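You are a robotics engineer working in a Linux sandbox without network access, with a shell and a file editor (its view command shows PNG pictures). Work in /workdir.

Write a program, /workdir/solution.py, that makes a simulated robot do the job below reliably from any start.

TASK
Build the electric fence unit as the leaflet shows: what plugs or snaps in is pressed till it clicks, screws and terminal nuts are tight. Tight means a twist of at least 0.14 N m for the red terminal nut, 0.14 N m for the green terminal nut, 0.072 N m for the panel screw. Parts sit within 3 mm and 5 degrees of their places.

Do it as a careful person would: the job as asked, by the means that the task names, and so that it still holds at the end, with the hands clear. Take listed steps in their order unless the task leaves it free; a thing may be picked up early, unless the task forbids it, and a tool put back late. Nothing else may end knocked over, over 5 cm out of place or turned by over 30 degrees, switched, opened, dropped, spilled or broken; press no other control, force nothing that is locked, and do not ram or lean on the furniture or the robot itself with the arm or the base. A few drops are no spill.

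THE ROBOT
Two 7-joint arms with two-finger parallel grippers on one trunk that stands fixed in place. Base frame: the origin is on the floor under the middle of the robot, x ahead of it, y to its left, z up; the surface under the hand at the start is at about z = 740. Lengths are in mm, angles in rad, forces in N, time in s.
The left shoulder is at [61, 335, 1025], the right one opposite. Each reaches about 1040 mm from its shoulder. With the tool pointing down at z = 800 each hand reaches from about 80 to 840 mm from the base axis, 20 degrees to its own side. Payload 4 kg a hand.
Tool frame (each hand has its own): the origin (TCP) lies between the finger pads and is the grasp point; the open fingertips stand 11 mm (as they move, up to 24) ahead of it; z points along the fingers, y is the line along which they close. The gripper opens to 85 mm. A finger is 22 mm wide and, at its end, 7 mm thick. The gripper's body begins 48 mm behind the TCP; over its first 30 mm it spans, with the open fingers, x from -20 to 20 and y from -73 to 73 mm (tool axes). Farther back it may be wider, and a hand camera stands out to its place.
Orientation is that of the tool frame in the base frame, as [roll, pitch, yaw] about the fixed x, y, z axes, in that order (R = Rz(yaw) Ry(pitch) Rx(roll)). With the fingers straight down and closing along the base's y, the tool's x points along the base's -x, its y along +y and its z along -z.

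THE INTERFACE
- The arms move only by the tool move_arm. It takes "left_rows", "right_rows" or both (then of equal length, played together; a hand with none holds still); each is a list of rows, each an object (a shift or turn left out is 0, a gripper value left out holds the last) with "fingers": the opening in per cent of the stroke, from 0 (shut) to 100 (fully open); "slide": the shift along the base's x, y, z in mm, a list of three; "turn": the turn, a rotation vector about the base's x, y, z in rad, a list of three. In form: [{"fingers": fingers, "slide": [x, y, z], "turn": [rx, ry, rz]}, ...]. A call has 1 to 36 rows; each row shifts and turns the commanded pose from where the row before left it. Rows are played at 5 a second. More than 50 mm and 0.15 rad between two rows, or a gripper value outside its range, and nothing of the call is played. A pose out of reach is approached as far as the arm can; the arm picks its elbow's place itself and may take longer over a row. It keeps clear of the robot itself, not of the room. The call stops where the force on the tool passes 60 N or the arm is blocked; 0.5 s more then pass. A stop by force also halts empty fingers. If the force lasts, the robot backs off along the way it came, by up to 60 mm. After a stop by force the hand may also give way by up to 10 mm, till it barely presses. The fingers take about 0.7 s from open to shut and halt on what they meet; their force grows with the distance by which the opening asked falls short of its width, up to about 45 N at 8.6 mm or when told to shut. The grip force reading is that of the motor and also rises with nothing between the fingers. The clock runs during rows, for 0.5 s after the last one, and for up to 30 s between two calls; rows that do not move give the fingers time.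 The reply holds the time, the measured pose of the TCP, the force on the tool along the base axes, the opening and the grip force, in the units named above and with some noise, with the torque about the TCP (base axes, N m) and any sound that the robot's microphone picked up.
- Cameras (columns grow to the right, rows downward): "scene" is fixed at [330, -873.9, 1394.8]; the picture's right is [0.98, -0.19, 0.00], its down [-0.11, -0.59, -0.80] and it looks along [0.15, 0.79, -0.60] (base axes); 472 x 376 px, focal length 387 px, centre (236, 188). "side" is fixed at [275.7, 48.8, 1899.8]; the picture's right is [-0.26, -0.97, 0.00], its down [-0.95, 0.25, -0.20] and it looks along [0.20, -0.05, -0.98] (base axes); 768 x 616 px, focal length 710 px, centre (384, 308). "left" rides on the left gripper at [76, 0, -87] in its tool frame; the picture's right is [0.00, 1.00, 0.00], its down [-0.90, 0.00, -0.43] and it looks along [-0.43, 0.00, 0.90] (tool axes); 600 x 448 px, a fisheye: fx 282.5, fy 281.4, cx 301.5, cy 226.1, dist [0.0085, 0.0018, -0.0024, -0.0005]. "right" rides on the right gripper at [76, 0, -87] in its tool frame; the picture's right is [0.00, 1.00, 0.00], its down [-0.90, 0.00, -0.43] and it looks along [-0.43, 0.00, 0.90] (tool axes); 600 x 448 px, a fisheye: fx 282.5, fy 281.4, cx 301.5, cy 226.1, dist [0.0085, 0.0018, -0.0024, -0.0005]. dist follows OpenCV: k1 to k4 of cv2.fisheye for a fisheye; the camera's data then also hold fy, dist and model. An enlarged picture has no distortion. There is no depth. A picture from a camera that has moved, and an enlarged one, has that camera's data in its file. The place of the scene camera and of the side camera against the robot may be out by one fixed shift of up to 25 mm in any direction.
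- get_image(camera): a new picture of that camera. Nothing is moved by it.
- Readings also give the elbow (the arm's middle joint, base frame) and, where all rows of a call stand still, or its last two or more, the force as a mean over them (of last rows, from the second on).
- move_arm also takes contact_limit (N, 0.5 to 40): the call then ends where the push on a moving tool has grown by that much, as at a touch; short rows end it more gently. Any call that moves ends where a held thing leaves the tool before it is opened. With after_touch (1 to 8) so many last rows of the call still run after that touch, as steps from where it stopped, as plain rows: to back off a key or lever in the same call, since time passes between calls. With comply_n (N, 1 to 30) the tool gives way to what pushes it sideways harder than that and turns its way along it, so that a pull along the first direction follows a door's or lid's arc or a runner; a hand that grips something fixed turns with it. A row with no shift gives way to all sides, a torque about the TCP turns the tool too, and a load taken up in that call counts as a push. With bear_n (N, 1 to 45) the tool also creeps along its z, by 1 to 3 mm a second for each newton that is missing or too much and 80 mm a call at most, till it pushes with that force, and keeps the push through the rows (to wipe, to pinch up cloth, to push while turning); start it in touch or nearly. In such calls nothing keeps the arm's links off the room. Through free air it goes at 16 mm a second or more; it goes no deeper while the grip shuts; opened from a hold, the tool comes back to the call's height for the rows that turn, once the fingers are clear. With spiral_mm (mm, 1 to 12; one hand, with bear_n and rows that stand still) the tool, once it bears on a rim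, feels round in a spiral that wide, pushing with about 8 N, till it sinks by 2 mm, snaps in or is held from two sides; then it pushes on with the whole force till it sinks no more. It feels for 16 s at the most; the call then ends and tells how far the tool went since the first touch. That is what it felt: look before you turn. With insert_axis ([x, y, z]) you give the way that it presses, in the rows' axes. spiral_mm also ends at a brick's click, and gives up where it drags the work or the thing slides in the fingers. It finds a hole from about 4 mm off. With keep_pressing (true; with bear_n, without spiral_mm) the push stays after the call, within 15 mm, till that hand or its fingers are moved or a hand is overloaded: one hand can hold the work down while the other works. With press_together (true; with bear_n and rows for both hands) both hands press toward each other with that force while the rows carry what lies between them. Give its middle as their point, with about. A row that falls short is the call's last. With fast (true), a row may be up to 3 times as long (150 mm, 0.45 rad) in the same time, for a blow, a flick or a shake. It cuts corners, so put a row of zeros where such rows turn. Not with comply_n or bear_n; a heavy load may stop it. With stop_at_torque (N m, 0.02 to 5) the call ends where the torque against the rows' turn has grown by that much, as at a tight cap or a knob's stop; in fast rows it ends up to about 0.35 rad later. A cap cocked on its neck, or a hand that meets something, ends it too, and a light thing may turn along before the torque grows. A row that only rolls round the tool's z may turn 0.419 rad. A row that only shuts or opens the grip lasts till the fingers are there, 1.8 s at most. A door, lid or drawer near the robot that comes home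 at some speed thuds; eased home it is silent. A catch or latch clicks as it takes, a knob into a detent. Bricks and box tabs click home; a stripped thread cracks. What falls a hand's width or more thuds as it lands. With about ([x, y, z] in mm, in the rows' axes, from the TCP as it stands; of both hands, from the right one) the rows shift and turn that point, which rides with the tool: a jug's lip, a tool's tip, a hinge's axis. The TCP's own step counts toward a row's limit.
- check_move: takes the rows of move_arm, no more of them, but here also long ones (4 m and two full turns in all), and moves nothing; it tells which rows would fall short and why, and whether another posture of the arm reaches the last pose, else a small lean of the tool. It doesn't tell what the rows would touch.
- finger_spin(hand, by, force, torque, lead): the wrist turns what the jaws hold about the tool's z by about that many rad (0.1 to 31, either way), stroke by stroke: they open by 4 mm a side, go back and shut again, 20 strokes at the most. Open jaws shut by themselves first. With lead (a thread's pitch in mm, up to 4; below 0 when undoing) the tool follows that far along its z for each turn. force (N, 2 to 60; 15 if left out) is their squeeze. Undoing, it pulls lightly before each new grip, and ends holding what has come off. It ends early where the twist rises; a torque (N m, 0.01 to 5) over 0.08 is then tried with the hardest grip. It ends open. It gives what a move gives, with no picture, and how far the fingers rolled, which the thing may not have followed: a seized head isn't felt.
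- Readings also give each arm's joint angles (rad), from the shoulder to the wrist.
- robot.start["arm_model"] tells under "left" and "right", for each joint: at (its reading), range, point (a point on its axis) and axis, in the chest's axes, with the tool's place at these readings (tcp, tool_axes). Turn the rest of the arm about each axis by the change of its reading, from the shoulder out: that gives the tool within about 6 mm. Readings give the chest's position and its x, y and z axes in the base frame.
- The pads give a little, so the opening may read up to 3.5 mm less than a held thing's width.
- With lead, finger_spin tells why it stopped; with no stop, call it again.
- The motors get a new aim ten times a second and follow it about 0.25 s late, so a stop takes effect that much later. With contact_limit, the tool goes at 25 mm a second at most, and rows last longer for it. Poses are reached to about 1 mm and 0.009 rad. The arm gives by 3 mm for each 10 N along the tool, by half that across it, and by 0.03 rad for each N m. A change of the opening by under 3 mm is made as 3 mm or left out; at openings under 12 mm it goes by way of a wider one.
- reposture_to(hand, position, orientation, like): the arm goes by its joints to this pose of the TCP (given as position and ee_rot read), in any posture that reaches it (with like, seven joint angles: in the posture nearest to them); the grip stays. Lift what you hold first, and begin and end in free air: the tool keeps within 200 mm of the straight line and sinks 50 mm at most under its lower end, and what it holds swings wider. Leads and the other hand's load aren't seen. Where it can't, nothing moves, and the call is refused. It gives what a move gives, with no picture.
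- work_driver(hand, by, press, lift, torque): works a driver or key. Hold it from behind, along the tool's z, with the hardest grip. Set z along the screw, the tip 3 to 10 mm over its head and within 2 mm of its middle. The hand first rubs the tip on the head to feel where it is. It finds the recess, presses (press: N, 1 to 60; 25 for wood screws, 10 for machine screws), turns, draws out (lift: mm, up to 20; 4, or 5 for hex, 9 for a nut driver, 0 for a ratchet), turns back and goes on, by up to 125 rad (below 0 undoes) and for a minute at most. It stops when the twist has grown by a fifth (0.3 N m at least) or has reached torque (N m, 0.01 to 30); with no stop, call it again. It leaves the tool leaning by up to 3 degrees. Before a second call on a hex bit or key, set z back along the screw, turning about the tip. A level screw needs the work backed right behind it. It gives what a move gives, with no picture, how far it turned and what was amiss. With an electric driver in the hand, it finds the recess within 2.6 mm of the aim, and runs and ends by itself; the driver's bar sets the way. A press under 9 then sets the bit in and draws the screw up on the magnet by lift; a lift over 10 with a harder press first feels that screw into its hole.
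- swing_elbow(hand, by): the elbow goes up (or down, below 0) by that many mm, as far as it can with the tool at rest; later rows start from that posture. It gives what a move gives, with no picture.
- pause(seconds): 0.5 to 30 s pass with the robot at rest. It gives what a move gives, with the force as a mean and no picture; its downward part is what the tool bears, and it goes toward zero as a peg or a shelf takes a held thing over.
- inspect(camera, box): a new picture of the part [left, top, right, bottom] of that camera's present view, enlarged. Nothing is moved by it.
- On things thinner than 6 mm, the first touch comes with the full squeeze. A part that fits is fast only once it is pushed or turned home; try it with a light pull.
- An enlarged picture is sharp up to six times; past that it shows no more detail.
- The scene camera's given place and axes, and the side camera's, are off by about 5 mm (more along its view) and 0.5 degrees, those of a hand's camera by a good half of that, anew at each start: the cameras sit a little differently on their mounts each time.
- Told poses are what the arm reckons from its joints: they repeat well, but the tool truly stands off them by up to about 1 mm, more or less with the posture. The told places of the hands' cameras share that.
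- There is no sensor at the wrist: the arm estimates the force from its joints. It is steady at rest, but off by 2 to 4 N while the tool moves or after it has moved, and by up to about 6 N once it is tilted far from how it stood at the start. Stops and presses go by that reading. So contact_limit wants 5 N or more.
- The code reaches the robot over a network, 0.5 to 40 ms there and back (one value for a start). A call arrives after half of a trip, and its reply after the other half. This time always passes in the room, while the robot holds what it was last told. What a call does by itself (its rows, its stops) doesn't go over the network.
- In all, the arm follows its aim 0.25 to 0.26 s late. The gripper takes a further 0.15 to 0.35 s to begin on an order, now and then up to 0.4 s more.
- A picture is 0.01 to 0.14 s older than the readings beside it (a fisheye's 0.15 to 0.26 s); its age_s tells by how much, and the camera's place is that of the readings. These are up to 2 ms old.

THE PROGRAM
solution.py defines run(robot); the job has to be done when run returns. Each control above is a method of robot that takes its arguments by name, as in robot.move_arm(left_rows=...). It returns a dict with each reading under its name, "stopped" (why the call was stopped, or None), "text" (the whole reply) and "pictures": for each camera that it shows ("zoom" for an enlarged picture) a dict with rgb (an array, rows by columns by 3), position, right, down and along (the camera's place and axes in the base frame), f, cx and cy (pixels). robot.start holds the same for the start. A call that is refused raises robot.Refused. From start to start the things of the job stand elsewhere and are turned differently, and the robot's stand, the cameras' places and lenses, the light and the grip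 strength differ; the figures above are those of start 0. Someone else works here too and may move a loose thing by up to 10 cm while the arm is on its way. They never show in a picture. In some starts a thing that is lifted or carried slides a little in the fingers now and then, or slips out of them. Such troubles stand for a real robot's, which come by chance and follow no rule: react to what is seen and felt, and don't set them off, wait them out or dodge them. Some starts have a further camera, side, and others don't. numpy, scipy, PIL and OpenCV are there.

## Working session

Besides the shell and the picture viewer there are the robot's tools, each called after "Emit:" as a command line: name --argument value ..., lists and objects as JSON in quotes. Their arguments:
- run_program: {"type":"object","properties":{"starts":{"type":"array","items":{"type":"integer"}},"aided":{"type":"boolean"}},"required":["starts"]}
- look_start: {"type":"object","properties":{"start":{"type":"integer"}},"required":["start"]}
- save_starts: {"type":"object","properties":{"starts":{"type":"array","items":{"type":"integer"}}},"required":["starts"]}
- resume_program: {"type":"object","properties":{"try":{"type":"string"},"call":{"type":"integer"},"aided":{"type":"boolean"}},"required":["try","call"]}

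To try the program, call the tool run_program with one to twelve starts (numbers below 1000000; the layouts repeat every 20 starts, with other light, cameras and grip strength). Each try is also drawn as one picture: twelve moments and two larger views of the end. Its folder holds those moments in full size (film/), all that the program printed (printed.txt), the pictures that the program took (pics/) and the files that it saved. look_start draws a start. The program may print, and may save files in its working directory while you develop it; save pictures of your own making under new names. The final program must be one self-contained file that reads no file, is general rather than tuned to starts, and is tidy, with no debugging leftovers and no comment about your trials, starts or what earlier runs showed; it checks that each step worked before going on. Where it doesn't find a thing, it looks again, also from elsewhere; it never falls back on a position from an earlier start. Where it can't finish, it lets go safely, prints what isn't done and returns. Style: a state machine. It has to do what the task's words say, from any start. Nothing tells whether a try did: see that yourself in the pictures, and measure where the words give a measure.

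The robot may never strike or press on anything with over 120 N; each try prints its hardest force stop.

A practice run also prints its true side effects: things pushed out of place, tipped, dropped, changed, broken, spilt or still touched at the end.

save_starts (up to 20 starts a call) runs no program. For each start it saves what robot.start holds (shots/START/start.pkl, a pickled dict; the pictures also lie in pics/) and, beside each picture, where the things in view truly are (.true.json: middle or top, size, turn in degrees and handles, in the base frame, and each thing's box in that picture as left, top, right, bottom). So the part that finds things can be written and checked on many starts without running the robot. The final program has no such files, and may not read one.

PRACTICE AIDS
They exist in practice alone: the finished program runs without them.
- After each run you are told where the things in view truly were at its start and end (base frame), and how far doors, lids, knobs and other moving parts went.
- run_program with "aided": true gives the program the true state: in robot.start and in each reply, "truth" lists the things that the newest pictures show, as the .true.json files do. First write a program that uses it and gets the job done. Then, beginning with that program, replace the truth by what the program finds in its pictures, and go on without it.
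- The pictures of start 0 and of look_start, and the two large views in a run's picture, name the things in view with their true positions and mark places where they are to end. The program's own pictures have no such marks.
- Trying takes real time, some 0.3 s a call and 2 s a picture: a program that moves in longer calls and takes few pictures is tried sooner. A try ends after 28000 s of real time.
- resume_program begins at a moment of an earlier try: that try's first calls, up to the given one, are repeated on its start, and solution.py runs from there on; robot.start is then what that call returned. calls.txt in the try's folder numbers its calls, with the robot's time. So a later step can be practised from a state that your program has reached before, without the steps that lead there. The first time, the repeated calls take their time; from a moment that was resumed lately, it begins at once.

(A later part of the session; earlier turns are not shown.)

View /workdir/pics/seq_a.png

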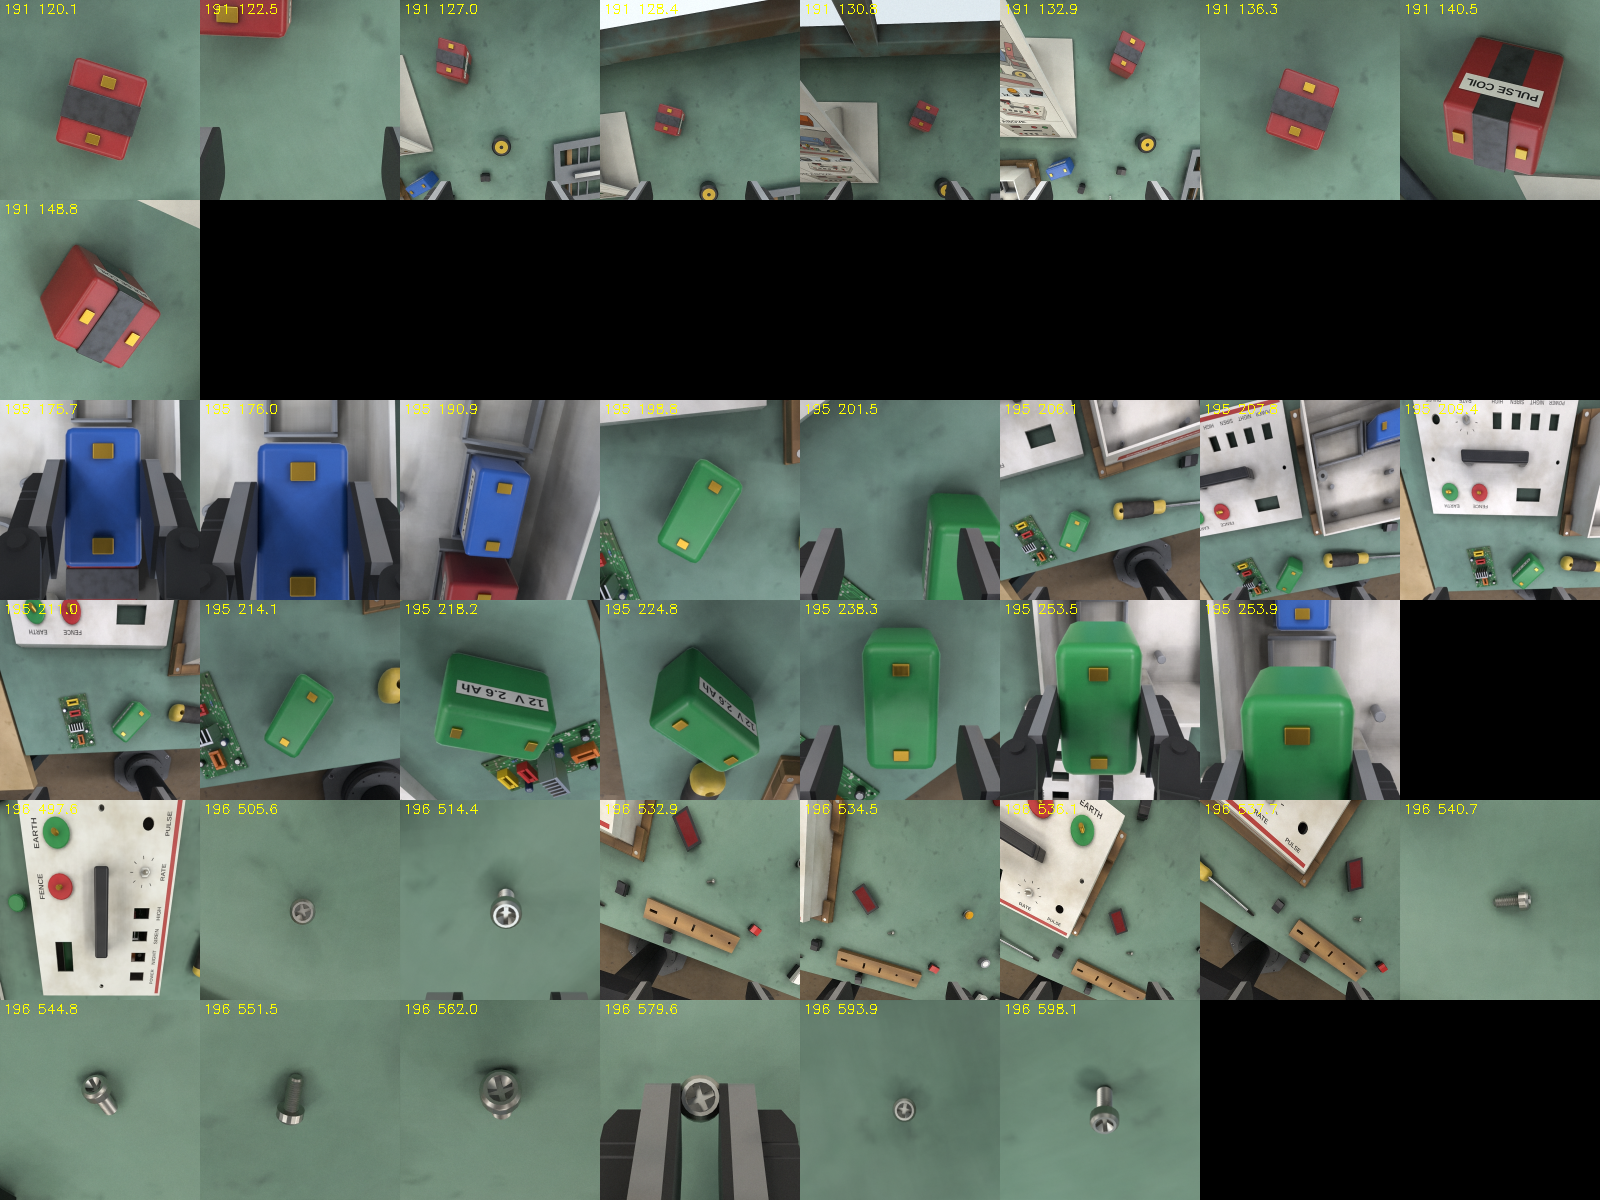

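View /workdir/pics/seq_199.png

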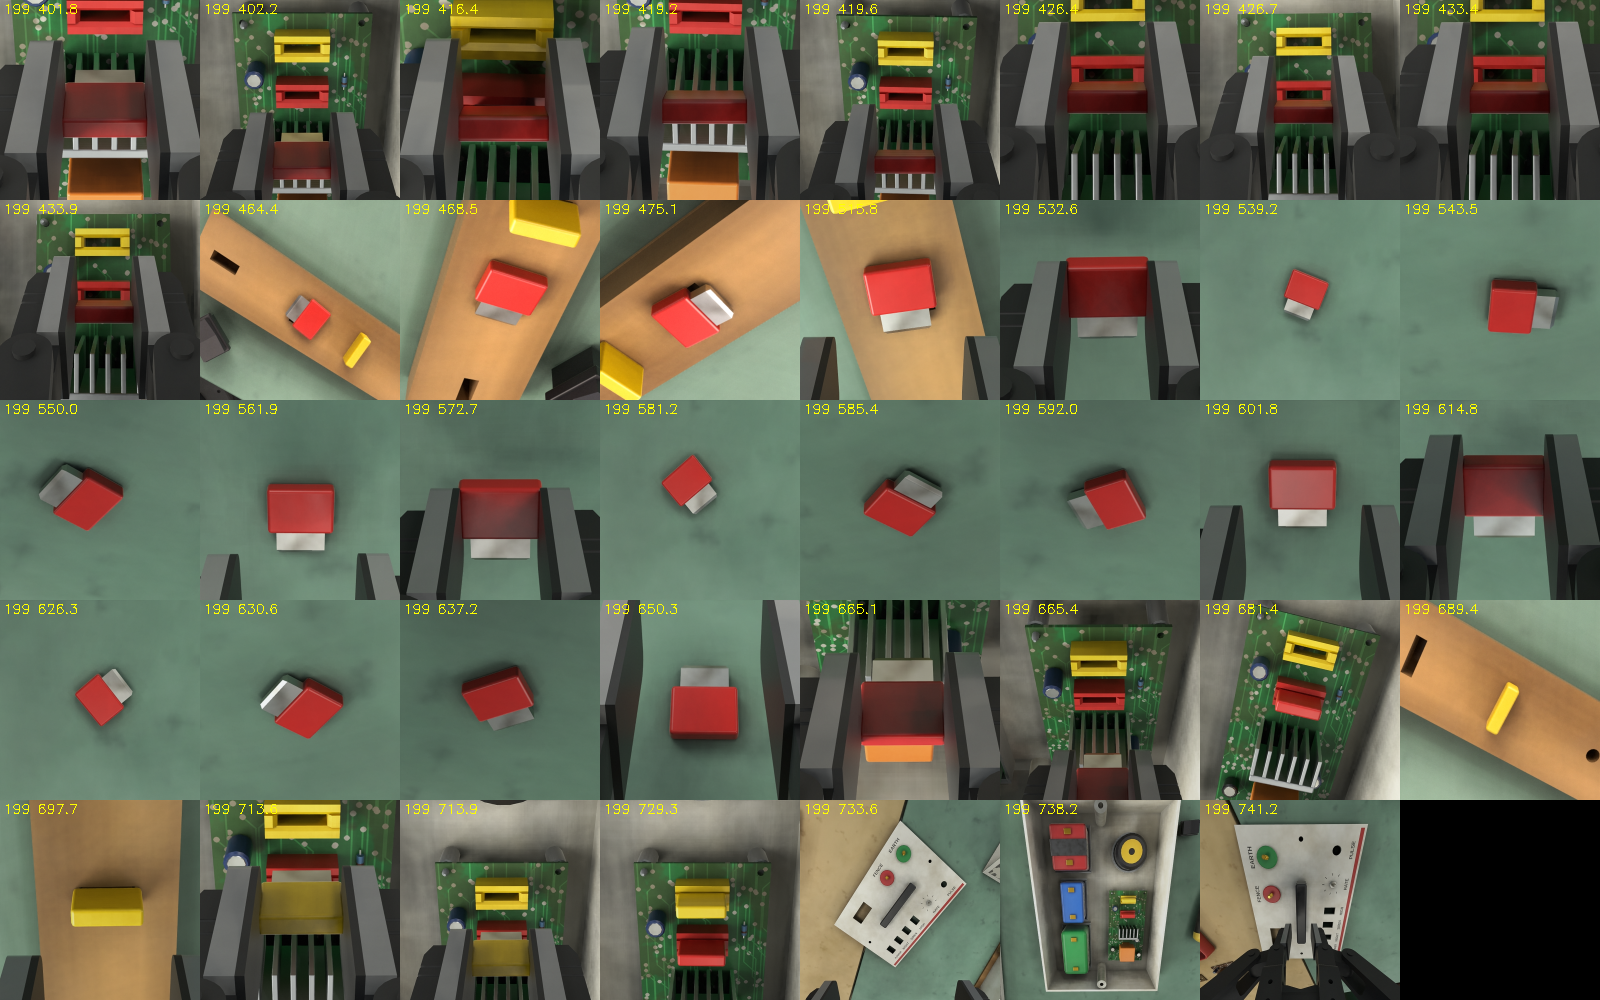

